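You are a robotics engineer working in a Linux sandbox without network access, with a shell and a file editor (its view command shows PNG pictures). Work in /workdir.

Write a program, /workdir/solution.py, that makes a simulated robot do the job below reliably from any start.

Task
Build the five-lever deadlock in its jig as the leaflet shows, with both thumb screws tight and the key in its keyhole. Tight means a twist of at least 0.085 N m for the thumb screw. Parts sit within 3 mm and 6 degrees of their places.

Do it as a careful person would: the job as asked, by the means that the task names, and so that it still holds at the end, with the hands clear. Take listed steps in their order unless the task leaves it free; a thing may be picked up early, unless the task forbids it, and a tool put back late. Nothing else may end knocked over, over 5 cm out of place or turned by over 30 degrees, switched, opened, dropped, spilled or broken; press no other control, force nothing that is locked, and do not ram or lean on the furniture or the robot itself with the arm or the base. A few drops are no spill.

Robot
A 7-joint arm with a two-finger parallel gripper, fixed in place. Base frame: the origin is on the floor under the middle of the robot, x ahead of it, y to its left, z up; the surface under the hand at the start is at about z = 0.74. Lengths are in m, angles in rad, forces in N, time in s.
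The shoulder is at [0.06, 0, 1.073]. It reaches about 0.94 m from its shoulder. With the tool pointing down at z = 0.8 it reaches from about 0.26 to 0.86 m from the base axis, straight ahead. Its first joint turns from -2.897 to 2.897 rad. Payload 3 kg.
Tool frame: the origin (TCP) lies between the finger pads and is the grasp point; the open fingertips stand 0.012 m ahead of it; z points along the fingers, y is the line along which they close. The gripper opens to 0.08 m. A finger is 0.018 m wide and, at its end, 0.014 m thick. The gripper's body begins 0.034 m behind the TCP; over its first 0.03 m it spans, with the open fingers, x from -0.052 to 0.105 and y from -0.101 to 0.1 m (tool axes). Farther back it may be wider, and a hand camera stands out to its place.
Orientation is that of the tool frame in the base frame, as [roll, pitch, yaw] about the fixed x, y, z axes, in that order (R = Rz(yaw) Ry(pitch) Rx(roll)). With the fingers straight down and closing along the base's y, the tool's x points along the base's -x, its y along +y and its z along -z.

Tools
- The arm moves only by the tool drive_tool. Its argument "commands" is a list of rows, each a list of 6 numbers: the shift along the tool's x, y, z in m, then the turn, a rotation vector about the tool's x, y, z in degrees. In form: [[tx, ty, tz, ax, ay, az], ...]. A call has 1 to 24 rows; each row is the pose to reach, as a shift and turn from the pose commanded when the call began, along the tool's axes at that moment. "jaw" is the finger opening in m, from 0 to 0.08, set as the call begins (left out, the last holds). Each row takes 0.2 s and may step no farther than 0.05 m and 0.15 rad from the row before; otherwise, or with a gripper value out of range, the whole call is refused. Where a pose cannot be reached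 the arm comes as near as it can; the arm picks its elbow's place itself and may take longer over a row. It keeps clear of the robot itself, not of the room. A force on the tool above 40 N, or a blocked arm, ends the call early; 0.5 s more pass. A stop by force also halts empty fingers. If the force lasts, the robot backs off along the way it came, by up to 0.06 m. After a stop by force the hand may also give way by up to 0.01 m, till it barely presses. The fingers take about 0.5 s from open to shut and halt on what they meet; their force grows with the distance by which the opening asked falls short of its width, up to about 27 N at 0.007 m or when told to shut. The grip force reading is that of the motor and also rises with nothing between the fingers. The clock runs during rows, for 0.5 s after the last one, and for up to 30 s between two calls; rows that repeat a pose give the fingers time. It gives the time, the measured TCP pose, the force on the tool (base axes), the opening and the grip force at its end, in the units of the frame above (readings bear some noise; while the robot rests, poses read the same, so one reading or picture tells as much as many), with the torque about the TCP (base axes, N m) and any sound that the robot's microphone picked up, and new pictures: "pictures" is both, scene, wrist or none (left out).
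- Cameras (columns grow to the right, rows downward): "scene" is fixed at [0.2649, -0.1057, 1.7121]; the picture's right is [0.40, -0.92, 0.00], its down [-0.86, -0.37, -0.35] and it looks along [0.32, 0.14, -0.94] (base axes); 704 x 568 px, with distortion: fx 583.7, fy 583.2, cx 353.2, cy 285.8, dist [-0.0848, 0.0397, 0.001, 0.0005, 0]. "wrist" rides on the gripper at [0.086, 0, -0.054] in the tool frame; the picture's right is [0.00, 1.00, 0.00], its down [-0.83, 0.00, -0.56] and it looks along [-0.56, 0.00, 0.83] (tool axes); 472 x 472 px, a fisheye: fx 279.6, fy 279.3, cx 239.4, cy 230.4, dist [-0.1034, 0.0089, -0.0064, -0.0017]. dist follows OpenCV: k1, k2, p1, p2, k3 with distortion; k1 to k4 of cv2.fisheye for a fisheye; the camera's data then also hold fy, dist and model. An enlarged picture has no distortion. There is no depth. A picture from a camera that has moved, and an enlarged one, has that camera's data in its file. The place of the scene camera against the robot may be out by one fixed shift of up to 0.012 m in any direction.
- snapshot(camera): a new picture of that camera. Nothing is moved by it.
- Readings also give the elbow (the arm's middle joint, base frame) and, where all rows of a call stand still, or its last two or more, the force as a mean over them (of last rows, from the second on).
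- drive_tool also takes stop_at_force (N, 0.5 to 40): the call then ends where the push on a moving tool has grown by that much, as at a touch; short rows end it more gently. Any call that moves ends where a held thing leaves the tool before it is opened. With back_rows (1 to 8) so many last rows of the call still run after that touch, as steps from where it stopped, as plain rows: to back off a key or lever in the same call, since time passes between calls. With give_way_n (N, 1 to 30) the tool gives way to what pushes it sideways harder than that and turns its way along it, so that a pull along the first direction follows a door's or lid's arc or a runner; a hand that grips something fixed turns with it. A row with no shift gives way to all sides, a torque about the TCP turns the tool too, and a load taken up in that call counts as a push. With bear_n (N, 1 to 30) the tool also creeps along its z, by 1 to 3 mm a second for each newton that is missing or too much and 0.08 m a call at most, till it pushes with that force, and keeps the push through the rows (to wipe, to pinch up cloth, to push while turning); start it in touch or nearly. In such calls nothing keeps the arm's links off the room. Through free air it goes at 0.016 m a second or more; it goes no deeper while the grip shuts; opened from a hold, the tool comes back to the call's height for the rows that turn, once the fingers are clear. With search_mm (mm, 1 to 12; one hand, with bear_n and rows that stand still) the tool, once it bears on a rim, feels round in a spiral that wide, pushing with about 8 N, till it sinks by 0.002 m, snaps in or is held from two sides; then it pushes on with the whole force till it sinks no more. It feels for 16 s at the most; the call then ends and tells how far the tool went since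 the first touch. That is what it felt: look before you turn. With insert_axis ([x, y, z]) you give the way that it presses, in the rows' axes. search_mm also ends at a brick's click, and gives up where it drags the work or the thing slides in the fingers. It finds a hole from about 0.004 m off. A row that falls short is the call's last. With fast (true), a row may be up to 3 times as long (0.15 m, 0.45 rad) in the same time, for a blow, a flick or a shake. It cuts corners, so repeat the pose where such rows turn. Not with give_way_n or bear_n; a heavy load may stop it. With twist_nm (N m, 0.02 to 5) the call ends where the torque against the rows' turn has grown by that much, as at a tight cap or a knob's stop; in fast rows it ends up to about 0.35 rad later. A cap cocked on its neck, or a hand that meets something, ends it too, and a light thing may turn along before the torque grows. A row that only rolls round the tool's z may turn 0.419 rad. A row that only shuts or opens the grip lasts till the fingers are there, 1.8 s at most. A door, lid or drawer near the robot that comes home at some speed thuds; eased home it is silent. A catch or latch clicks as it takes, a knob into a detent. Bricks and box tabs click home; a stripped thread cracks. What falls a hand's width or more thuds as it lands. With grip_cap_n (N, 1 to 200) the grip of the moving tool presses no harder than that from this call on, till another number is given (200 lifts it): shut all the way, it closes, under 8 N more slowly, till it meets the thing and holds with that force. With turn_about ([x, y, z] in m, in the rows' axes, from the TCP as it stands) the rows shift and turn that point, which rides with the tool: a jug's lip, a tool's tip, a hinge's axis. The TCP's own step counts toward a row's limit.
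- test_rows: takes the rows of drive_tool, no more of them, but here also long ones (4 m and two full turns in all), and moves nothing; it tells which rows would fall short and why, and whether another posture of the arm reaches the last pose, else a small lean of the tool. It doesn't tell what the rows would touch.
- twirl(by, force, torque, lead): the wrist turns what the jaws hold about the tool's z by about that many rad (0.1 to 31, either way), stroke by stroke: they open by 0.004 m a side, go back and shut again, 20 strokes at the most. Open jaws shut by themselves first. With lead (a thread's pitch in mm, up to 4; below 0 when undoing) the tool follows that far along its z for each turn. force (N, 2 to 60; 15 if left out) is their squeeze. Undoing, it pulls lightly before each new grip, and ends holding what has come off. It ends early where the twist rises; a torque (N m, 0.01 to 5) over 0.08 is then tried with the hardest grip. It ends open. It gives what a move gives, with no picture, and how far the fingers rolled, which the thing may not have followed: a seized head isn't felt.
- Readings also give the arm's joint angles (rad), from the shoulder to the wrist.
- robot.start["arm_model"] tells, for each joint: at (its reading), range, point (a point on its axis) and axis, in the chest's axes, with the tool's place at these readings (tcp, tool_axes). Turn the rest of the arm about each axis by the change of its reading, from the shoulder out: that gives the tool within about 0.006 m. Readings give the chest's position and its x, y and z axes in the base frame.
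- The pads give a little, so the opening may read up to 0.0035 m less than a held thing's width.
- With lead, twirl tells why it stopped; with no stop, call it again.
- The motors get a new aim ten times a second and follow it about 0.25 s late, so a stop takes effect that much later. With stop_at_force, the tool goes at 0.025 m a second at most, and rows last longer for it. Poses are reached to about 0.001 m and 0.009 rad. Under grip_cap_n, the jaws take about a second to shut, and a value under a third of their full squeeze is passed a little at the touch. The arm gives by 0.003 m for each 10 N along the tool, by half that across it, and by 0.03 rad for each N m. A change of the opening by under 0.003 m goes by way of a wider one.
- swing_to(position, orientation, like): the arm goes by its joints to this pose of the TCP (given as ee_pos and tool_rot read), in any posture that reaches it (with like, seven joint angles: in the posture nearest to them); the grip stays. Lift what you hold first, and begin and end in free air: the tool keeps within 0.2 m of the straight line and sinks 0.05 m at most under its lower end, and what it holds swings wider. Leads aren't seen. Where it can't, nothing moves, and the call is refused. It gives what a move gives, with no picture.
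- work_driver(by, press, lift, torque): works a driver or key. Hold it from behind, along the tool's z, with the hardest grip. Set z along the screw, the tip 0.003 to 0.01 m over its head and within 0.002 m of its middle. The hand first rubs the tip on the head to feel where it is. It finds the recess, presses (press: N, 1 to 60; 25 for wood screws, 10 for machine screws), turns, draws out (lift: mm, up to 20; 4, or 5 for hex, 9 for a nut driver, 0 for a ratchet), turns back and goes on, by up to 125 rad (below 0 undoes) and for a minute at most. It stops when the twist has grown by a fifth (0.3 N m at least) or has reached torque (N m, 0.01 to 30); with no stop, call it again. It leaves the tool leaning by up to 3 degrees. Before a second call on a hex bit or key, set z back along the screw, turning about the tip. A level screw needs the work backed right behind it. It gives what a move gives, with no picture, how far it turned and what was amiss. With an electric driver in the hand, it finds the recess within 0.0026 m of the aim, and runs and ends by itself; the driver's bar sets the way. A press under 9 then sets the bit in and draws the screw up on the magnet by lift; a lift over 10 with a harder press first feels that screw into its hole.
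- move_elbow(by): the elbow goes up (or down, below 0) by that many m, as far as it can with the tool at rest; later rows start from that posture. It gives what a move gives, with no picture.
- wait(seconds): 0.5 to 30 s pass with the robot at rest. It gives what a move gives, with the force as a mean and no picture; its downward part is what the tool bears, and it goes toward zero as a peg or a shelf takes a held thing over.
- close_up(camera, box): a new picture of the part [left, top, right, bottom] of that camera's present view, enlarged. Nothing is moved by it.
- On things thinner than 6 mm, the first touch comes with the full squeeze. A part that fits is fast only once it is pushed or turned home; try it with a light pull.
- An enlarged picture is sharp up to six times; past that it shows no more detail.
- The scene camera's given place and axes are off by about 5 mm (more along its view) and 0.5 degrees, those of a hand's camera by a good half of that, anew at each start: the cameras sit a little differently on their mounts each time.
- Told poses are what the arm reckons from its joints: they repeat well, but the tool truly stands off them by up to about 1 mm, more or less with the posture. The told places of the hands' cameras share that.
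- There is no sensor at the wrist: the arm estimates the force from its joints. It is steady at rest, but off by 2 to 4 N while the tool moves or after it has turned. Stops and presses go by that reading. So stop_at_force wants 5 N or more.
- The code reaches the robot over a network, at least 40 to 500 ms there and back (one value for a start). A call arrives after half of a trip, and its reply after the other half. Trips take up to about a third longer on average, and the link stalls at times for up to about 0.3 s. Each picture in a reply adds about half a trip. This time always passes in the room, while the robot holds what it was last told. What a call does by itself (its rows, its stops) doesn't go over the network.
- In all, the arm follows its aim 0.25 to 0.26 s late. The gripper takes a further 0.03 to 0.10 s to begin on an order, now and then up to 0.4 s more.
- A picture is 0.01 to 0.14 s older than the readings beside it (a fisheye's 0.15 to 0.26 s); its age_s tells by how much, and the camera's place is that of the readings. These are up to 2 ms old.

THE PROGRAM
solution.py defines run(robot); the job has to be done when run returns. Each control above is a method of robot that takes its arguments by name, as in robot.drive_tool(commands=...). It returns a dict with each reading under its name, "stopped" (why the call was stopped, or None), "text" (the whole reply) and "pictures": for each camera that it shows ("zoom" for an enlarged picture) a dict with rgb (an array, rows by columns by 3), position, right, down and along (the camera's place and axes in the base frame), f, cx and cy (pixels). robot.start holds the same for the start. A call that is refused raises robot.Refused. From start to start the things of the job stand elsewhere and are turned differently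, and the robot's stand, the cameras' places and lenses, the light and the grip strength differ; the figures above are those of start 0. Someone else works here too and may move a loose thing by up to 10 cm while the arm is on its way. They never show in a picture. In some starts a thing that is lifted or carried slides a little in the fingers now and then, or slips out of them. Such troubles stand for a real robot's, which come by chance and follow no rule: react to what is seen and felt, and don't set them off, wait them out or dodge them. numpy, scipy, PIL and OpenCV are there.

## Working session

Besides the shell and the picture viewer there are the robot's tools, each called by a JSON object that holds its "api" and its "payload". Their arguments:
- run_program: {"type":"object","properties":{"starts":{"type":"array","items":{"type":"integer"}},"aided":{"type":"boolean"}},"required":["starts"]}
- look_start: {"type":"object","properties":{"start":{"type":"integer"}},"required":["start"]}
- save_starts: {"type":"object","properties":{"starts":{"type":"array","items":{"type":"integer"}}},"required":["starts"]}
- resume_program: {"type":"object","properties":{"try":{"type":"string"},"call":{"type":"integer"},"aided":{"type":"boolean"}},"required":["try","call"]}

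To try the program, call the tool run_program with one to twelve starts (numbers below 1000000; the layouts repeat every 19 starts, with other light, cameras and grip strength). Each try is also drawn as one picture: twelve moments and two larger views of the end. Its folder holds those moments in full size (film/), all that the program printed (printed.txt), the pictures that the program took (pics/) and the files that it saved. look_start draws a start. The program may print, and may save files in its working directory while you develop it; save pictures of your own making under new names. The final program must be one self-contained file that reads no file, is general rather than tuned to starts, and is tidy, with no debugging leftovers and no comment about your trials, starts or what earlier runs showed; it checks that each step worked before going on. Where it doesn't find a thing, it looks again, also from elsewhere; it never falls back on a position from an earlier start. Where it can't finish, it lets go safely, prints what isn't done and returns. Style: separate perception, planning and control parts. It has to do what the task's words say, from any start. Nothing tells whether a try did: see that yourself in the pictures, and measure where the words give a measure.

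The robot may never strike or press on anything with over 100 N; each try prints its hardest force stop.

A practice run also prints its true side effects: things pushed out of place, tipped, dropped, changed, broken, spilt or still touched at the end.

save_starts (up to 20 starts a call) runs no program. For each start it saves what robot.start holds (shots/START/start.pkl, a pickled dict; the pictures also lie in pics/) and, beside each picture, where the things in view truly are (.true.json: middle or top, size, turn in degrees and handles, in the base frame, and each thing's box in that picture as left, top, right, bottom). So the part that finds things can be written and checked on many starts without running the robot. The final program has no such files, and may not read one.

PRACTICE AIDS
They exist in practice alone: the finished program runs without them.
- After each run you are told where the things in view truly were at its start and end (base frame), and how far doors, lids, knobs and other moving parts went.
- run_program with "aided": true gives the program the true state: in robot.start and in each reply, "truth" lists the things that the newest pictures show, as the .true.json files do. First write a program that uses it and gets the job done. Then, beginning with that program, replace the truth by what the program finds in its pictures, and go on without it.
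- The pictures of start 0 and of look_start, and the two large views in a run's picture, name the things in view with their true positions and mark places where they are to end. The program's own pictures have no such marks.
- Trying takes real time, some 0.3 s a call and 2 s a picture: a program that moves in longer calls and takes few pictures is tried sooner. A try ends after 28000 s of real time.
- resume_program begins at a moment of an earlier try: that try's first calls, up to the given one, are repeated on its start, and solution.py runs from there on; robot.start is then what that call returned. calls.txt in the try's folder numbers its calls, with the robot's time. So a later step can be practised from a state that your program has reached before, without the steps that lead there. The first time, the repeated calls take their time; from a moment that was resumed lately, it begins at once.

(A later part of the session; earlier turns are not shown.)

```bash
cd /workdir && wc -l src/*.py dev/hooks.py && cat mk.sh rs.sh nt.sh n1.sh && cat src/a_head.py
```

```text
   369 src/a_head.py
   212 src/b_shapes.py
   421 src/c_see.py
   485 src/d_plan.py
   148 src/e_control.py
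   427 src/f_job.py
    71 dev/hooks.py
  2133 total
#!/bin/bash
cd /workdir; cat src/*.py dev/hooks.py $@ > solution.py; python -c "import solution"
#!/bin/bash
# ./rs.sh RUNDIRGLOB partIndex [extra.py]: build a solution that resumes at that part
cd /workdir; f=$(ls runs/$1/s$2_*.pkl); echo $f
python - $f > dev/_rs.py <<'X'
import sys,base64
print(f"""
import base64
_S = pickle.loads(base64.b64decode({base64.b64encode(open(sys.argv[1],'rb').read())!r}))
_init2 = Job.__init__
def _i2(self, robot):
    now = robot.start
    robot.start = dict(_S['start'], pictures={{k: dict(v, rgb=np.zeros(v['rgb'], 'u1')) for k, v in _S['lens'].items()}})
    _init2(self, robot); w, c, a = self.world, self.cameras, self.arm; PN = {{p.name: p for p in LEAFLET_ORDER}}
    a._note(now if 'ee_pos' in now else robot.wait(seconds=.5)); a.aim = _S['arm'][1] if separation(_S['arm'][1], a.pose)[0] < 2 else a.pose
    c.mount, _, c.bench_colour = _S['cam']
    w.station, w.leaflet = _S['J'], Thing(LEAFLET, _S['L']); w.built = [PN[k] for k in _S['B']]; w.sightings = {{PN[k]: Sighting(PN[k].shape, p) for k, p in _S['S'].items()}}
Job.__init__ = _i2
def _b(self):
    for part in LEAFLET_ORDER[len(self.world.built):_UNTIL]: self.mount(part)
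    self.scout.stand_back()
Job.build = _b; _UNTIL = 99
""")
X
./mk.sh dev/_rs.py $3
#!/bin/bash
# compact notes of the latest run(s)
cd /workdir/runs; n=${1:-$(ls | tail -1 | cut -c1-3)}
for d in $n*; do echo "== $d"; grep -Ev "${2:-survey|hover}" $d/notes.txt | sed -E 's/ c[0-9]+ / /; s/-0\. /0 /g; s/-0\.\]/0]/g; s/\. / /g; s/\.\]/]/g; s/([ [-])0\./\1./g; s/ (lever|plate)//' | cut -c1-330; done
#!/bin/bash
# ./n1.sh RUN from-regex count [exclude]
cd /workdir/runs; grep -m1 -A${3:-30} -E "$2" $1/notes.txt | grep -Ev "${4:-^zzz}" | sed -E 's/-0\. /0 /g; s/-0\.\]/0]/g; s/\. / /g; s/\.\]/]/g; s/([ [-])0\./\1./g; s/ (lever|plate|thumb|dead)//; s/drive_tool stopped in//; s/; the commanded pose is( now the measured one)?//' | cut -c1-150
"""Builds the five-lever deadlock in its jig.

The file has five parts: geometry, the shapes of the things, perception,
planning and control, followed by the job that ties them together.
Lengths are in mm and poses are 4 x 4 matrices; only Arm speaks in metres.
"""
from contextlib import suppress
from dataclasses import dataclass
from functools import cached_property, lru_cache
from itertools import product

import cv2
import numpy as np
from scipy.spatial.transform import Rotation

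# =============================================================================
# Geometry
# =============================================================================

EX, EY, EZ = np.eye(3)


def unit(v):
    return v / np.maximum(np.linalg.norm(v, axis=-1, keepdims=True), 1e-12)


def dot(a, b):
    return np.einsum("...i,...i->...", a, b)


def frame(rotation, position=(0, 0, 0)):
    pose = np.eye(4)
    pose[:3, :3], pose[:3, 3] = rotation, position
    return pose


def shift(x=0.0, y=0.0, z=0.0):
    return frame(np.eye(3), (x, y, z))


def turn(axis, degrees):
    return frame(cv2.Rodrigues(np.asarray(axis, float) * np.radians(degrees))[0])


def inverse(pose):
    return frame(pose[:3, :3].T, -pose[:3, :3].T @ pose[:3, 3])


def apply(pose, points):
    return np.asarray(points) @ pose[:3, :3].T + pose[:3, 3]


def nudged(pose, step):
    """The pose shifted by step[:3] and turned about its own origin by step[3:]."""
    rotation = cv2.Rodrigues(np.array(step[3:], float))[0]
    return frame(rotation @ pose[:3, :3], pose[:3, 3] + step[:3])


def step_between(start, end):
    """The step for which nudged(start, step) is end."""
    rotation = Rotation.from_matrix(end[:3, :3] @ start[:3, :3].T)
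    return np.r_[end[:3, 3] - start[:3, 3], rotation.as_rotvec()]


def separation(a, b):
    """How far two poses are apart, in mm and in degrees."""
    step = step_between(a, b)
    return np.linalg.norm(step[:3]), np.degrees(np.linalg.norm(step[3:]))


def angle(a, b):
    return np.degrees(np.arccos(np.clip(dot(unit(a), unit(b)), -1, 1)))


def heading(v):
    return np.degrees(np.arctan2(v[1], v[0]))


def wrap(degrees):
    return (degrees + 180) % 360 - 180


def swing(a, b):
    """The smallest turn that brings direction a onto direction b."""
    axis = np.cross(a, b)
    if np.linalg.norm(axis) < 1e-6:
        axis = np.cross(a, EX if abs(a[0]) < 0.7 else EY)
    return turn(unit(axis), angle(a, b))


def near_box(points, corners, margin):
    return ((points > corners.min(0) - margin) & (points < corners.max(0) + margin)).all(1)


def circle(x, y, diameter, corners=24):
    t = np.arange(corners) * 2 * np.pi / corners
    return np.c_[x + diameter / 2 * np.cos(t), y + diameter / 2 * np.sin(t)]


def rectangle(x0, x1, y0, y1, radius=0.0):
    """Anticlockwise from the corner (x1, y1); a rounded corner has two facets."""
    corners = [(x1 - radius, y1 - radius), (x0 + radius, y1 - radius),
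               (x0 + radius, y0 + radius), (x1 - radius, y0 + radius)]
    if not radius:
        return corners
    return [(x + radius * np.cos(t), y + radius * np.sin(t))
            for k, (x, y) in enumerate(corners) for t in np.radians(90 * k + np.array([0, 45, 90]))]


class Prism:
    """An outline with holes, drawn out from z0 to z1; top is the outline at z1 if it tapers."""

    BORDER = 4.0

    def __init__(self, outline, z0, z1, material, holes=(), top=None, pose=np.eye(4)):
        self.z0, self.z1, self.material, self.pose = z0, z1, material, pose
        self.to_local = inverse(pose)
        self.rings = []
        for k, ring in enumerate([outline, *holes]):
            low = np.array(ring, float)
            high = np.array(top, float) if top is not None and k == 0 else low
            if (cv2.contourArea(low.astype("f4"), oriented=True) > 0) != (k == 0):
                low, high = low[::-1], high[::-1]
            self.rings.append((low, high))

    @cached_property
    def _field(self):
        """Signed distance to the outline on a grid, with the grid's corner and pitch."""
        rings = [(low + high) / 2 for low, high in self.rings]
        corner = rings[0].min(0) - self.BORDER
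        extent = rings[0].max(0) + self.BORDER - corner
        pitch = max(0.08, extent.max() / 900)
        mask = np.zeros((np.ceil(extent / pitch).astype(int) + 1)[::-1], np.uint8)
        cv2.fillPoly(mask, [np.round((r - corner) / pitch).astype(np.int32) for r in rings], 1)
        outside, inside = (cv2.distanceTransform(m, cv2.DIST_L2, 5) for m in (1 - mask, mask))
        return (outside - np.maximum(inside - 1, 0)) * pitch, corner, pitch

    def _outline_distance(self, xy):
        grid, corner, pitch = self._field
        cell = (xy - corner) / pitch + 0.5
        column = np.clip(cell[..., 0], 0, grid.shape[1] - 1)
        row = np.clip(cell[..., 1], 0, grid.shape[0] - 1)
        beyond = np.hypot(cell[..., 0] - column, cell[..., 1] - row) * pitch
        return grid[row.astype(int), column.astype(int)] + beyond

    def distance(self, points):
        local = apply(self.to_local, points)
        across = self._outline_distance(local[..., :2])
        along = np.maximum(self.z0 - local[..., 2], local[..., 2] - self.z1)
        return np.where((across > 0) & (along > 0), np.hypot(across, along), np.maximum(across, along))

    def hides(self, points, eye, margin=0.0):
        """Which of the points this prism hides from the eye."""
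        grid, corner, pitch = self._field
        start = apply(self.to_local, points)
        ray = apply(self.to_local, eye) - start + 1e-9
        low = np.r_[corner + self.BORDER, self.z0] - margin
        high = np.r_[corner + np.array(grid.shape[::-1]) * pitch - self.BORDER, self.z1] + margin
        a, b = (low - start) / ray, (high - start) / ray
        enter = np.maximum(np.minimum(a, b).max(1), 0)
        leave = np.minimum(np.maximum(a, b).min(1), 1)
        hidden = leave > enter
        if hidden.any():
            t = np.linspace(enter[hidden], leave[hidden], 16, axis=1)[..., None]
            path = start[hidden, None, :2] + t * ray[hidden, None, :2]
            hidden[hidden] = self._outline_distance(path).min(1) < margin
        return hidden

    def edges(self):
        """Rows of start, end and the normals of the two faces that meet there."""
        rows = []
        for low, high in self.rings:
            low, high = np.c_[low, np.full(len(low), self.z0)], np.c_[high, np.full(len(low), self.z1)]
            side = unit(np.cross(np.roll(low, -1, 0) - low, high - low))
            up = np.tile(EZ, (len(low), 1))
            rows.append(np.stack([high, np.roll(high, -1, 0), up, side], 1))
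            if self.z1 - self.z0 > 0.5:
                rows.append(np.stack([low, np.roll(low, -1, 0), -up, side], 1))
                rows.append(np.stack([low, high, np.roll(side, 1, 0), side], 1))
        rows = np.concatenate(rows) @ self.pose[:3, :3].T
        rows[:, :2] += self.pose[:3, 3]
        return rows

    @cached_property
    def corners(self):
        return np.unique(self.edges()[:, 0].round(2), axis=0)

    def skin(self, spacing):
        """Points spread over the faces, and the normals there."""
        outline = self.rings[0][1]
        counts = np.ceil(np.ptp(outline, axis=0) / spacing).astype(int)
        axes = [np.linspace(a, b, 2 * n + 1)[1::2] for a, b, n in zip(outline.min(0), outline.max(0), counts)]
        flat = np.stack(np.meshgrid(*axes), -1).reshape(-1, 2)
        flat = flat[self._outline_distance(flat) < -0.3]
        rows = [(*xy, z, 0, 0, sign) for z, sign in ((self.z0, -1), (self.z1, 1)) for xy in flat]
        levels = np.linspace(0, 1, 2 * int(np.ceil((self.z1 - self.z0 - 0.5) / spacing)) + 1)[1::2]
        for (low, high), level in product(self.rings, levels):
            ring = low + level * (high - low)
            run = np.roll(ring, -1, 0) - ring
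            ends = np.cumsum(np.linalg.norm(run, axis=1))
            for s in np.arange(spacing / 2, ends[-1], spacing):
                k = np.searchsorted(ends, s)
                way = unit(run[k])
                xy = ring[k] + run[k] - way * (ends[k] - s)
                rows.append((*xy, self.z0 + level * (self.z1 - self.z0), way[1], -way[0], 0))
        rows = np.array(rows, float).reshape(-1, 6)
        return apply(self.pose, rows[:, :3]), rows[:, 3:] @ self.pose[:3, :3].T


def block(x0, x1, y0, y1, z0, z1, material="plain"):
    return Prism(rectangle(x0, x1, y0, y1), z0, z1, material)


def rod(x, y, diameter, z0, z1, material, top=None, bore=None):
    return Prism(circle(x, y, diameter), z0, z1, material,
                 holes=[circle(x, y, bore)] if bore else (), top=circle(x, y, top) if top else None)


class Table:
    """Equally long arrays, one row for each sample; indexing picks rows."""

    def __init__(self, **columns):
        self.__dict__.update(columns)

    def __getitem__(self, rows):
        return Table(**{name: column[rows] for name, column in self.__dict__.items()})

    def __len__(self):
        return len(self.point)

    def thinned(self, most):
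        return self if len(self) <= most else self[np.linspace(0, len(self) - 1, most).astype(int)]


class Shape:
    """A rigid thing made of prisms."""

    def __init__(self, *prisms, spacing=1.0):
        self.prisms, self.spacing = prisms, spacing

    def distance(self, points, enough):
        near = [(prism, points[near_box(points, prism.corners, enough)]) for prism in self.prisms if len(points)]
        return min([enough, *[prism.distance(some).min() for prism, some in near if len(some)]])

    def hides(self, points, eye, margin=0.0):
        hidden = np.zeros(len(points), bool)
        for prism in self.prisms:
            if prism.z1 - prism.z0 > 0.5:
                hidden |= prism.hides(points, eye, margin)
        return hidden

    @cached_property
    def corners(self):
        return np.concatenate([prism.corners for prism in self.prisms])

    @cached_property
    def middle(self):
        return (self.corners.min(0) + self.corners.max(0)) / 2

    @cached_property
    def radius(self):
        return np.linalg.norm(self.corners - self.middle, axis=1).max()

    @cached_property
    def hull(self):
        """Points that stand for the whole surface in tests for room."""
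        return np.concatenate([self.corners, self.edges.point[::3], self.skin.point[::2]])

    def _buried(self, points, owner):
        return np.any([(prism.distance(points) < 0) & (owner != k) for k, prism in enumerate(self.prisms)], axis=0)

    @cached_property
    def edges(self):
        """Samples along the edges. normals: of the two faces; ways: where these faces lead."""
        rows = [prism.edges() for prism in self.prisms]
        owner = np.concatenate([np.full(len(r), k) for k, r in enumerate(rows)])
        rows = np.concatenate(rows)
        length = np.linalg.norm(rows[:, 1] - rows[:, 0], axis=1)
        count = np.maximum(np.round(length / self.spacing), 1).astype(int)
        source = np.repeat(np.arange(len(rows)), count)
        share = np.concatenate([(np.arange(n) + 0.5) / n for n in count])
        start, end, first, second = rows[source].transpose(1, 0, 2)
        owner = owner[source]
        point, tangent = start + share[:, None] * (end - start), unit(end - start)
        sharp = dot(first, second) < 0.64
        printed = np.array([p.z1 - p.z0 <= 0.5 for p in self.prisms])[owner]
        covered = [self._buried(point + 0.35 * unit(way), owner) & ~printed
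                   for way in (first - second, second - first, first + second)]
        filled = np.sum(covered, axis=0)
        hollow = sharp & (filled == 2) & covered[2]
        first = np.where((hollow & covered[0])[:, None], -first, first)
        second = np.where((hollow & covered[1])[:, None], -second, second)
        normals = np.stack([first, second], 1)
        ways = np.cross(tangent[:, None], normals)
        ways *= (np.sign(dot(ways, normals[:, ::-1])) * np.where(hollow, 1, -1)[:, None])[..., None]
        normals[printed, 1] = normals[printed, 0]
        material = np.array([p.material for p in self.prisms])[owner]
        samples = Table(point=point, tangent=tangent, normals=normals, ways=ways, sharp=sharp, material=material)
        return samples[np.where(sharp, (filled == 0) | hollow, ~covered[2])]

    @cached_property
    def skin(self):
        """Samples on the faces that lie open."""
        parts = [prism.skin(2.5 * self.spacing) for prism in self.prisms]
        owner = np.concatenate([np.full(len(p), k) for k, (p, _) in enumerate(parts)])
        point, normal = (np.concatenate(column) for column in zip(*parts))
        material = np.array([p.material for p in self.prisms])[owner]
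        covered = self._buried(point + 0.02 * normal, owner) | self._buried(point + 0.3 * normal, owner)
        return Table(point=point, normal=normal, material=material)[~covered]

    def edges_seen_from(self, eye, most):
        """The edge samples that show from there; way points into the face that shows best."""
        edges = self.edges
        facing = dot(edges.normals, unit(eye - edges.point)[:, None])
        shown = np.where(edges.sharp, facing.max(1) > 0.05, facing[:, 0] * facing[:, 1] < 0)
        rows = np.flatnonzero(shown & (edges.material != "plain"))
        rows = rows[np.linspace(0, len(rows) - 1, min(len(rows), most * 3 // 2)).astype(int)]
        edges, facing = edges[rows], facing[rows]
        outward = unit(edges.normals.sum(1))
        best = edges.ways[np.arange(len(rows)), facing.argmax(1)]
        edges.way = np.where(edges.sharp[:, None], best, -outward)
        edges.lifted = edges.point + 0.3 * outward
        edges.rim = facing.min(1) < 0
        return edges[~self.hides(edges.lifted, eye)]

    def skin_seen_from(self, eye, most):
        facing = dot(self.skin.normal, unit(eye - self.skin.point)) > 0.25
        skin = self.skin[facing & (self.skin.material != "plain")].thinned(most * 3 // 2)
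        return skin[~self.hides(skin.point + 0.3 * skin.normal, eye)]


@dataclass(eq=False, frozen=True)
class Thing:
    """A shape at a pose."""

    shape: Shape
    pose: np.ndarray

    @property
    def middle(self):
        return apply(self.pose, self.shape.middle)

    @property
    def bottom(self):
        return self.box[0][2]

    @property
    def tilt(self):
        return angle(self.pose[:3, 2], EZ)

    @cached_property
    def box(self):
        corners = apply(self.pose, self.shape.corners)
        return corners.min(0), corners.max(0)

    def distance(self, points, enough):
        """How near the points come to this thing, counted up to enough."""
        local = apply(inverse(self.pose), points)
        return self.shape.distance(local[near_box(local, self.shape.corners, enough)], enough)

    def clearance(self, other, enough):
        """The same for the surface of another thing."""
        if np.max([self.box[0] - other.box[1], other.box[0] - self.box[1]]) > enough:
            return enough
        return self.distance(apply(other.pose, other.shape.hull), enough)

    def hides(self, points, eye, margin):
        back = inverse(self.pose)
        return self.shape.hides(apply(back, points), apply(back, eye), margin)
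```

```bash
cd /workdir && cat src/f_job.py
```

```text
# =============================================================================
# The job
# =============================================================================


class Scout:
    """Moves the hand about the station to look, and keeps the world up to date."""

    FOUND = 0.42     # the least quality of a close sighting that is believed
    LIKELY = 0.3     # the least that is worth a close look

    def __init__(self, arm, cameras, world):
        self.arm, self.cameras, self.world = arm, cameras, world

    def travel(self, tool, gap=None, load=None, without=()):
        corners = plan_route(self.world, self.arm.aim, tool, gap or self.arm.gap, load, without)
        self.arm.move(*corners, gap=gap, rest=2, stride=25 if load else 40)

    def stand_back(self):
        self.travel(tool_pose(self.world.place(0, -80, 260), self.world.facing), gap=80)

    def tend_elbow(self):
        if abs(self.arm.joints[2]) > 0.5:
            self.stand_back()
            if abs(self.arm.joints[2]) > 0.3:
                self.arm.straighten_elbow()

    def find_station(self):
        """By the scene camera; the arm steps aside if it hides too much."""
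        arm = self.arm
        high = raised(arm.pose, max(BENCH_HEIGHT + 360 - arm.pose[2, 3], 0))
        arm.move(high, gap=80)
        for aside in (0, 35, 70, 35, 0, -35, -70):
            arm.move(turn(EZ, aside) @ high)
            self.world.station = find_station(self.cameras.overview())
            if self.world.station is not None:
                self.world.leaflet = Thing(LEAFLET, self.world.station @ shift(0, 170, BENCH_TOP))
                arm.move(turn(EZ, aside / 2) @ high, high, tool_pose(self.world.place(0, -40, 350), self.world.facing))
                return
        raise Trouble("the jig cannot be found")

    def calibrate(self):
        """Finds the jig exactly, and how the hand camera and the fingers truly sit on the wrist."""
        world, cameras = self.world, self.cameras
        for turned in (0, -20, 20):
            self.tend_elbow()
            self.travel(viewpoint(world.place(15, 0), world.facing + turned, cameras.mount, 300, 15))
            cameras.bench_colour = bench_colour(cameras.look(world.place(15, 0), 220).rgb)
            offset = find_pads(cameras.look_at_pads())
            if offset is not None:
                cameras.mount = shift(*-offset) @ cameras.mount
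            view = cameras.look(world.place(15, 0), 125)
            world.station = find_jig(view, world.station)
            middle, views = world.place(15, 0), []
            for yaw in (-90, 0, 160, 90):
                self.travel(viewpoint(middle, heading(middle) + yaw + turned / 2, cameras.mount, 210, 22))
                views.append(cameras.look(middle, 100))
            jig, correction = calibrate(world.station, views)
            NOTE("jig", jig, views, self)
            if jig.edges > 0.55 and jig.faces > 0.7:
                cameras.mount = cameras.mount @ correction
                offset = find_pads(cameras.look_at_pads())
                NOTE(f"offset {offset} z {jig.pose[2, 3]:.1f}")
                if offset is not None and np.linalg.norm(offset * (1, 1, 0.3)) < 1.5:
                    world.station, cameras.mount = raised(jig.pose, offset[2]), shift(z=-offset[2]) @ cameras.mount
                    return
        raise Trouble("the hand camera cannot make out the jig")

    def survey(self, tumbled=False):
        """Looks for all loose parts from high up."""
        world, views = self.world, []
        for x in (-200, 0, 200):
            self.travel(tool_pose(world.place(0.8 * x, 0, 330), world.facing), gap=80)
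            views += [self.cameras.look(world.place(x, y), 135) for y in (-190, 0, 190)]
        world.leaflet = find_leaflet(views, world.station) or world.leaflet
        world.sightings = {part: world.sightings[part] for part in world.built}
        holder = world.station @ shift(*KEY_HOLDER, TRAY_TOP)
        for part in EASIEST_TO_SEE_FIRST:
            if part not in world.built:
                chart = Chart(views, world.station @ shift(z=-4), (350, 300), world.cutouts())
                found = part is LEVER_KEY and fit(KEY, holder, chart.views_of(holder[:3, 3], 40), world.scenery(),
                                                  slack((2, 2, 1), (2, 2, 5)), 4)
                if not found or found.quality < 0.4:
                    found = search(part, chart, world.scenery(), tumbled=tumbled)
                NOTE("survey " + part.name, found, chart.views_of(found.middle, 30)[:1], self)
                if found.quality > self.LIKELY:
                    world.sightings[part] = found

    def views_of(self, point, radius, turned=0, distance=175):
        tools = plan_views(self.world, point, self.cameras.mount, turned, distance)
        views = []
        for tool in sorted(tools, key=lambda tool: separation(self.arm.pose, tool)[1]):
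            self.travel(tool, gap=80)
            views.append(self.cameras.look(point, radius))
        return views

    def inspect(self, part, turned=0):
        """A close look from two sides at where the part is thought to be."""
        world, last = self.world, self.world.sightings[part]
        views = self.views_of(last.middle, part.shape.radius + 14, turned)
        if not views:
            return None
        chart = Chart(views, shift(*last.middle[:2], last.bottom), [part.shape.radius + 25] * 2)
        found = search(part, chart, world.scenery(part), [last.pose])
        found = fit(part.shape, found.pose, views, world.scenery(part), slack((2, 2, 2), (4, 4, 4)), 2)
        NOTE("inspect " + part.name, found, views, self)
        if found.tilt < 2.5 and part is not LEVER_KEY:
            found = found.levelled()
        return found if found.quality > self.FOUND else None

    def look_around(self, part):
        """Searches within a hand's span of where the part was last seen."""
        world = self.world
        middle = np.r_[world.sightings.pop(part).middle[:2], world.station[2, 3] - 4]
        views = self.views_of(middle, part.shape.radius + 105, distance=290)
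        for uncovered in ([], [other for other in world.built if other.shape is not part.shape]) if views else ():
            chart = Chart(views, shift(*middle), [part.shape.radius + 115] * 2, world.cutouts(*uncovered))
            found = search(part, chart, world.scenery(), tumbled=True)
            NOTE("around " + part.name, found, chart.views, self)
            if found.quality > 0.4:
                world.sightings[part] = found
                return

    def locate(self, part):
        """Finds the part exactly, searching ever more widely if it is not where it was."""
        for widening, turned in enumerate((0, 30, -30, 60)):
            if widening == 1 and part in self.world.sightings:
                self.look_around(part)
            elif widening:
                self.survey(tumbled=widening > 1)
            found = part in self.world.sightings and self.inspect(part, turned)
            if found:
                self.world.sightings[part] = found
                return
        raise Trouble(f"the {part.name} cannot be found")


class Fitter:
    """Handles the parts. While one is in the fingers, held is that part in the tool frame."""

    CLEARLY_SEEN = 0.35    # the share of a part's edges that a single view has to bear out

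    def __init__(self, arm, cameras, world, travel):
        self.arm, self.cameras, self.world, self.travel = arm, cameras, world, travel
        self.transfer = self.held = None

    def check_hold(self):
        """Sees how the part sits in the fingers; gives how far it has slid since the last look."""
        part, before = self.transfer.part, self.held
        view = self.cameras.look(apply(self.arm.pose, before.middle), part.shape.radius + 8)
        found = find_in_hand(before, view, self.world.scenery(part))
        NOTE("in hand " + part.name, Sighting(part.shape, view.tool @ found.pose, found.edges, found.faces), [view], self, view.tool @ before.pose, view.tool)
        if found.edges < self.CLEARLY_SEEN:
            raise Mishap(f"the {part.name} does not sit in the fingers as it should")
        self.held = found
        return np.linalg.norm(found.pose[:3, 3] - before.pose[:3, 3])

    def pick(self, transfer):
        arm, world, part = self.arm, self.world, transfer.part
        seen, up = world.sightings[part], approach(transfer.source @ transfer.grip)
        self.travel(shift(*30 * up) @ transfer.source @ transfer.grip, gap=transfer.opening)
        view = self.cameras.look(seen.middle, part.shape.radius + 8)
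        now = fit(part.shape, seen.pose, [view], world.scenery(part), slack((2, 2, 0.1), (0.1, 0.1, 2)), 4)
        NOTE("hover " + part.name, now, [view], self, seen.pose, view.tool)
        if now.edges < self.CLEARLY_SEEN or np.linalg.norm(now.middle - seen.middle) > 3:
            raise Mishap(f"the {part.name} is no longer where it was")
        source = shift(*now.middle - seen.middle) @ transfer.source
        tool = source @ transfer.grip
        world.tried_grips.append(tool)
        arm.move(shift(*20 * up) @ tool, rest=0)
        if arm.ease_to(shift(*3 * up) @ tool, 4) and arm.ease_to(tool, 1.2):
            arm.settle(tool, 0.6)
        if separation(arm.pose, tool)[0] > 2:
            raise Mishap(f"the fingers cannot get at the {part.name}")
        arm.relax()
        self.transfer, self.held = transfer, Thing(part.shape, inverse(arm.pose) @ source)
        arm.set_gap(0)
        NOTE("gripped", None, [], self, tool)
        if abs(arm.gap - transfer.pinch.width + 1.2) > 3:
            raise Mishap(f"the fingers have missed the {part.name}")
        if part is DEAD_BOLT and world.snag(seen) is not None:
            self.work_loose(world.snag(seen))
        arm.move(shift(*25 * up) @ arm.aim, stride=6, rest=2)
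        self.check_hold()

    def work_loose(self, snag):
        """Waggles the bolt, whose tail is caught at snag, under a moderate pull outward and upward."""
        arm = self.arm
        for _ in range(25):
            bolt = arm.pose @ self.held.pose
            pivot = frame(bolt[:3, :3], snag)
            ways = [pivot @ shift(5) @ turn(EZ, 8 * np.sin(phase)) @ turn(EY, -4) @ inverse(pivot) @ arm.pose
                    for phase in np.linspace(0, 6 * np.pi, 19)]
            arm.drive(ways)
            lag = ways[-1][2, 3] - arm.pose[2, 3]
            NOTE(f"waggle {(inverse(self.world.station) @ bolt)[:3, 3]} y{heading((inverse(self.world.station) @ bolt)[:3, 0]):.0f} p{90 - angle(bolt[:3, 0], EZ):.1f}", None, [], self, ways[-1])
            arm.aim = ways[-1]
            arm.drive([arm.pose])
            self.check_hold()
            if lag < 1.5 and self.world.snag(Thing(BOLT, arm.pose @ self.held.pose)) is None:
                return
            if separation(inverse(self.held.pose), self.transfer.grip)[0] > 5:
                break
        self.let_go(arm.pose @ self.held.pose)
        raise Mishap("the dead bolt is still caught")

    def let_go(self, pose):
        """Opens the fingers and draws them back. The part is expected to come to rest at pose."""
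        arm, transfer = self.arm, self.transfer
        self.world.sightings[transfer.part] = Sighting(transfer.part.shape, pose)
        self.transfer = self.held = None
        arm.relax()
        arm.set_gap(max(transfer.release_gap, arm.gap + 6))
        arm.move(shift(*25 * approach(arm.aim)) @ arm.aim, stride=8, rest=0)

    def set_down(self, tool):
        """Carries the part to this tool pose, or till it rests on something above it, and lets go."""
        self.travel(raised(tool, 20), load=self.held, without=[self.transfer.part])
        self.arm.ease_to(tool)
        self.let_go(self.arm.pose @ self.held.pose)

    def set_aside(self, transfer):
        self.pick(transfer)
        tool = transfer.goal @ inverse(self.held.pose)
        self.set_down(raised(tool, self.least_fall(tool, transfer.fall + 3) - 0.5))

    def least_fall(self, tool, longest):
        part = self.transfer.part
        fall = least_fall(self.world, tool, self.transfer.release_gap, self.world.obstacles(part), longest)
        if fall is None:
            raise Mishap(f"the {part.name} sits too awkwardly in the fingers")
        return fall

    def line_up(self):
        """The tool pose that seats the held part, by a picture from here of what it goes into."""
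        world, part = self.world, self.transfer.part
        base = world.base_of(part)
        view = self.cameras.look(base.middle, base.shape.radius + 5)
        others = [thing for thing in world.cutouts(part) if thing is not base]
        others.append(Thing(part.shape, view.tool @ self.held.pose))
        seen = fit(base.shape, base.pose, [view], others, slack((1.5, 1.5, 0.3), (0.1, 0.1, 0.4)), 3)
        NOTE("base", seen, [view], self, base.pose, view.tool)
        return seen.pose @ inverse(base.pose) @ self.transfer.goal @ inverse(self.held.pose)

    def insert(self, transfer):
        arm, part = self.arm, transfer.part
        self.pick(transfer)
        self.travel(raised(transfer.goal, part.entry + 8) @ inverse(self.held.pose), load=self.held, without=[part])
        self.check_hold()
        for nudge in (0, 0, 0.7, -0.7, 1.4, -1.4):
            tool = self.line_up()
            tool = shift(*nudge * unit(np.cross(tool[:3, 1], EZ))) @ tool
            fall = min(self.least_fall(tool, part.fall + 1.5), part.fall + 0.3)
            arm.ease_to(raised(tool, part.entry + 4), 4)
            arm.ease_to(raised(tool, part.entry + 1))
            arm.settle(raised(tool, part.entry + 1))
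            NOTE("above", None, [], self, tool)
            arm.feel_way_to(raised(tool, fall))
            NOTE(f"down {fall:.1f} {arm.held_up}", None, [], self, tool)
            height = arm.pose[2, 3] - tool[2, 3]
            arm.relax()
            slid = self.check_hold()
            if height < part.fall + 0.7 and (slid < 1.2 or part.entry - height > 6 + slid):
                self.let_go(transfer.goal)
                return
            arm.move(raised(arm.aim, part.entry + 8 - height), stride=5, rest=2)
            self.check_hold()
        raise Mishap(f"the {part.name} does not go in")

    def recover(self):
        """After a mishap: a part still held goes back to where it came from, and the hand draws off."""
        arm, transfer = self.arm, self.transfer
        if transfer and arm.gap < 0.3 * transfer.pinch.width - 1:
            fallen = arm.pose @ self.held.pose
            self.world.sightings[transfer.part] = Sighting(transfer.part.shape, raised(fallen, transfer.source[2, 3] - fallen[2, 3]))
            self.transfer = self.held = None
        if not self.transfer:
            if arm.shut:
                arm.set_gap(arm.gap + 6)
            arm.move(shift(*25 * approach(arm.aim)) @ arm.aim, stride=8)
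        elif separation(arm.pose, transfer.source @ transfer.grip)[0] < 8:
            self.let_go(transfer.source)
        else:
            self.set_down(raised(transfer.source @ transfer.grip, 0.5))


class Screwer:
    """Turns a thumb screw that stands in its hole."""

    PITCH = 0.8
    TORQUE = 0.12    # N m, safely above the 0.085 that counts as tight
    RUN_UP = 1.2     # the wrist feels the seat only if the screw comes to it running freely, so it starts that high

    def __init__(self, arm, world, travel):
        self.arm, self.world, self.travel = arm, world, travel

    def strokes(self, tool, descent):
        """Turns the screw under the tool as far as takes it down by descent, or up if that is below zero."""
        arm, degrees = self.arm, 360 * abs(descent) / self.PITCH
        count = int(degrees / STROKE) + 1
        forth, back = (0, SCREW_GAP) if descent > 0 else (SCREW_GAP, 0)
        for _ in range(count):
            arm.settle(tool, 0.7)
            arm.roll(tool, 0, degrees / count, forth)
            arm.roll(tool, degrees / count, 0, back)
        arm.set_gap(SCREW_GAP)

    def tighten(self, screw, height):
        """Turns the screw down from that height above its seat. True if the torque was felt.

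        Should that have been a false stop, the last strokes go the rest of the way, till the fingers slip.
        """
        arm, tool = self.arm, plan_twirl(self.world, screw)
        self.travel(raised(tool, 18), gap=SCREW_GAP)
        if not arm.ease_to(tool, 4):
            raise Mishap(f"the fingers cannot get at the {screw.name}")
        self.strokes(tool, height - self.RUN_UP)
        turns, felt = arm.twirl(3, self.TORQUE, self.PITCH)
        NOTE(f"twirl h{height:.2f} {turns * self.PITCH:.2f} {felt}", None, [], self, tool)
        arm.move(raised(arm.aim, 12), raised(tool, 12), gap=SCREW_GAP, stride=6)
        if arm.ease_to(tool, 4):
            self.strokes(tool, max(self.RUN_UP - turns * self.PITCH, 0) + 0.3)
        arm.move(raised(tool, 25), stride=8, rest=0)
        return felt


class Job:
    TRIES = 14

    def __init__(self, robot):
        self.arm = Arm(robot)
        self.cameras, self.world = Cameras(robot, self.arm), World(self.arm.kinematics)
        self.scout = Scout(self.arm, self.cameras, self.world)
        self.fitter = Fitter(self.arm, self.cameras, self.world, self.scout.travel)
        self.screwer = Screwer(self.arm, self.world, self.scout.travel)
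        self.torque_felt = {screw: [] for screw in THUMB_SCREWS}

    def plan(self, part):
        """The next step toward seating the part: it goes in, or it or a thing in its way is set aside."""
        world = self.world
        transfer = plan_insertion(world, part, world.sightings[part].pose)
        if is_free(transfer):
            return self.fitter.insert, transfer
        for _ in range(3):
            mover = transfer.blockers[0] if transfer else part
            if mover is not part:
                self.scout.locate(mover)
            transfer = ParkingPlanner(world, mover, world.sightings[mover].pose).best(mover is part)
            if not transfer:
                break
            if not transfer.blockers:
                return self.fitter.set_aside, transfer
        raise Mishap(f"the hand cannot get at the {mover.name}")

    def advance_screw(self, screw):
        """The same for a screw that stands in its hole."""
        world, felt = self.world, self.torque_felt[screw]
        down = bool(felt) and world.is_seated(screw)
        if down and (felt[-1] or len(felt) >= 3):
            return True
        felt.append(self.screwer.tighten(screw, 0.4 if down else world.height(screw)))
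        world.sightings[screw] = Sighting(SCREW, world.seat(screw))
        return False

    def advance(self, part):
        """Looks at the part and takes the step that it needs; True once it needs none."""
        self.scout.tend_elbow()
        self.scout.locate(part)
        if part.round and self.world.is_seated(part, part.fall):
            return self.advance_screw(part)
        if self.world.is_seated(part):
            return True
        action, transfer = self.plan(part)
        action(transfer)
        return False

    def mount(self, part):
        for _ in range(self.TRIES):
            try:
                if self.advance(part):
                    NOTE("seat " + part.name, self.world.sightings[part], [], self, self.world.seat(part), self.world.station)
                    self.world.built.append(part)
                    return
            except Mishap as mishap:
                NOTE(f"MISHAP {mishap}")
                self.make_safe()
        raise Trouble(f"the {part.name} will not go in")

    def make_safe(self):
        for _ in range(3):
            with suppress(Mishap):
                self.fitter.recover()
                return
        raise Trouble("the hand cannot be got free")

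    def build(self):
        self.scout.find_station()
        self.scout.calibrate()
        self.scout.survey()
        for part in LEAFLET_ORDER:
            self.mount(part)
        self.scout.stand_back()

    def give_up(self, reason):
        print(f"Stopped: {reason}.")
        if self.world.station is not None:
            with suppress(Trouble, Mishap):
                self.make_safe()
                self.scout.stand_back()

    def report(self):
        missing = [part.name for part in LEAFLET_ORDER if part not in self.world.built]
        print(f"Not fitted: {', '.join(missing)}." if missing else "The lock is built.")
        for screw, felt in self.torque_felt.items():
            if screw in self.world.built and not felt[-1]:
                print(f"The {screw.name} is down and turned as hard as the fingers can, but its torque was not felt.")


def run(robot):
    job = Job(robot)
    try:
        job.build()
    except (Trouble, Mishap) as reason:
        job.give_up(reason)
    job.report()
```

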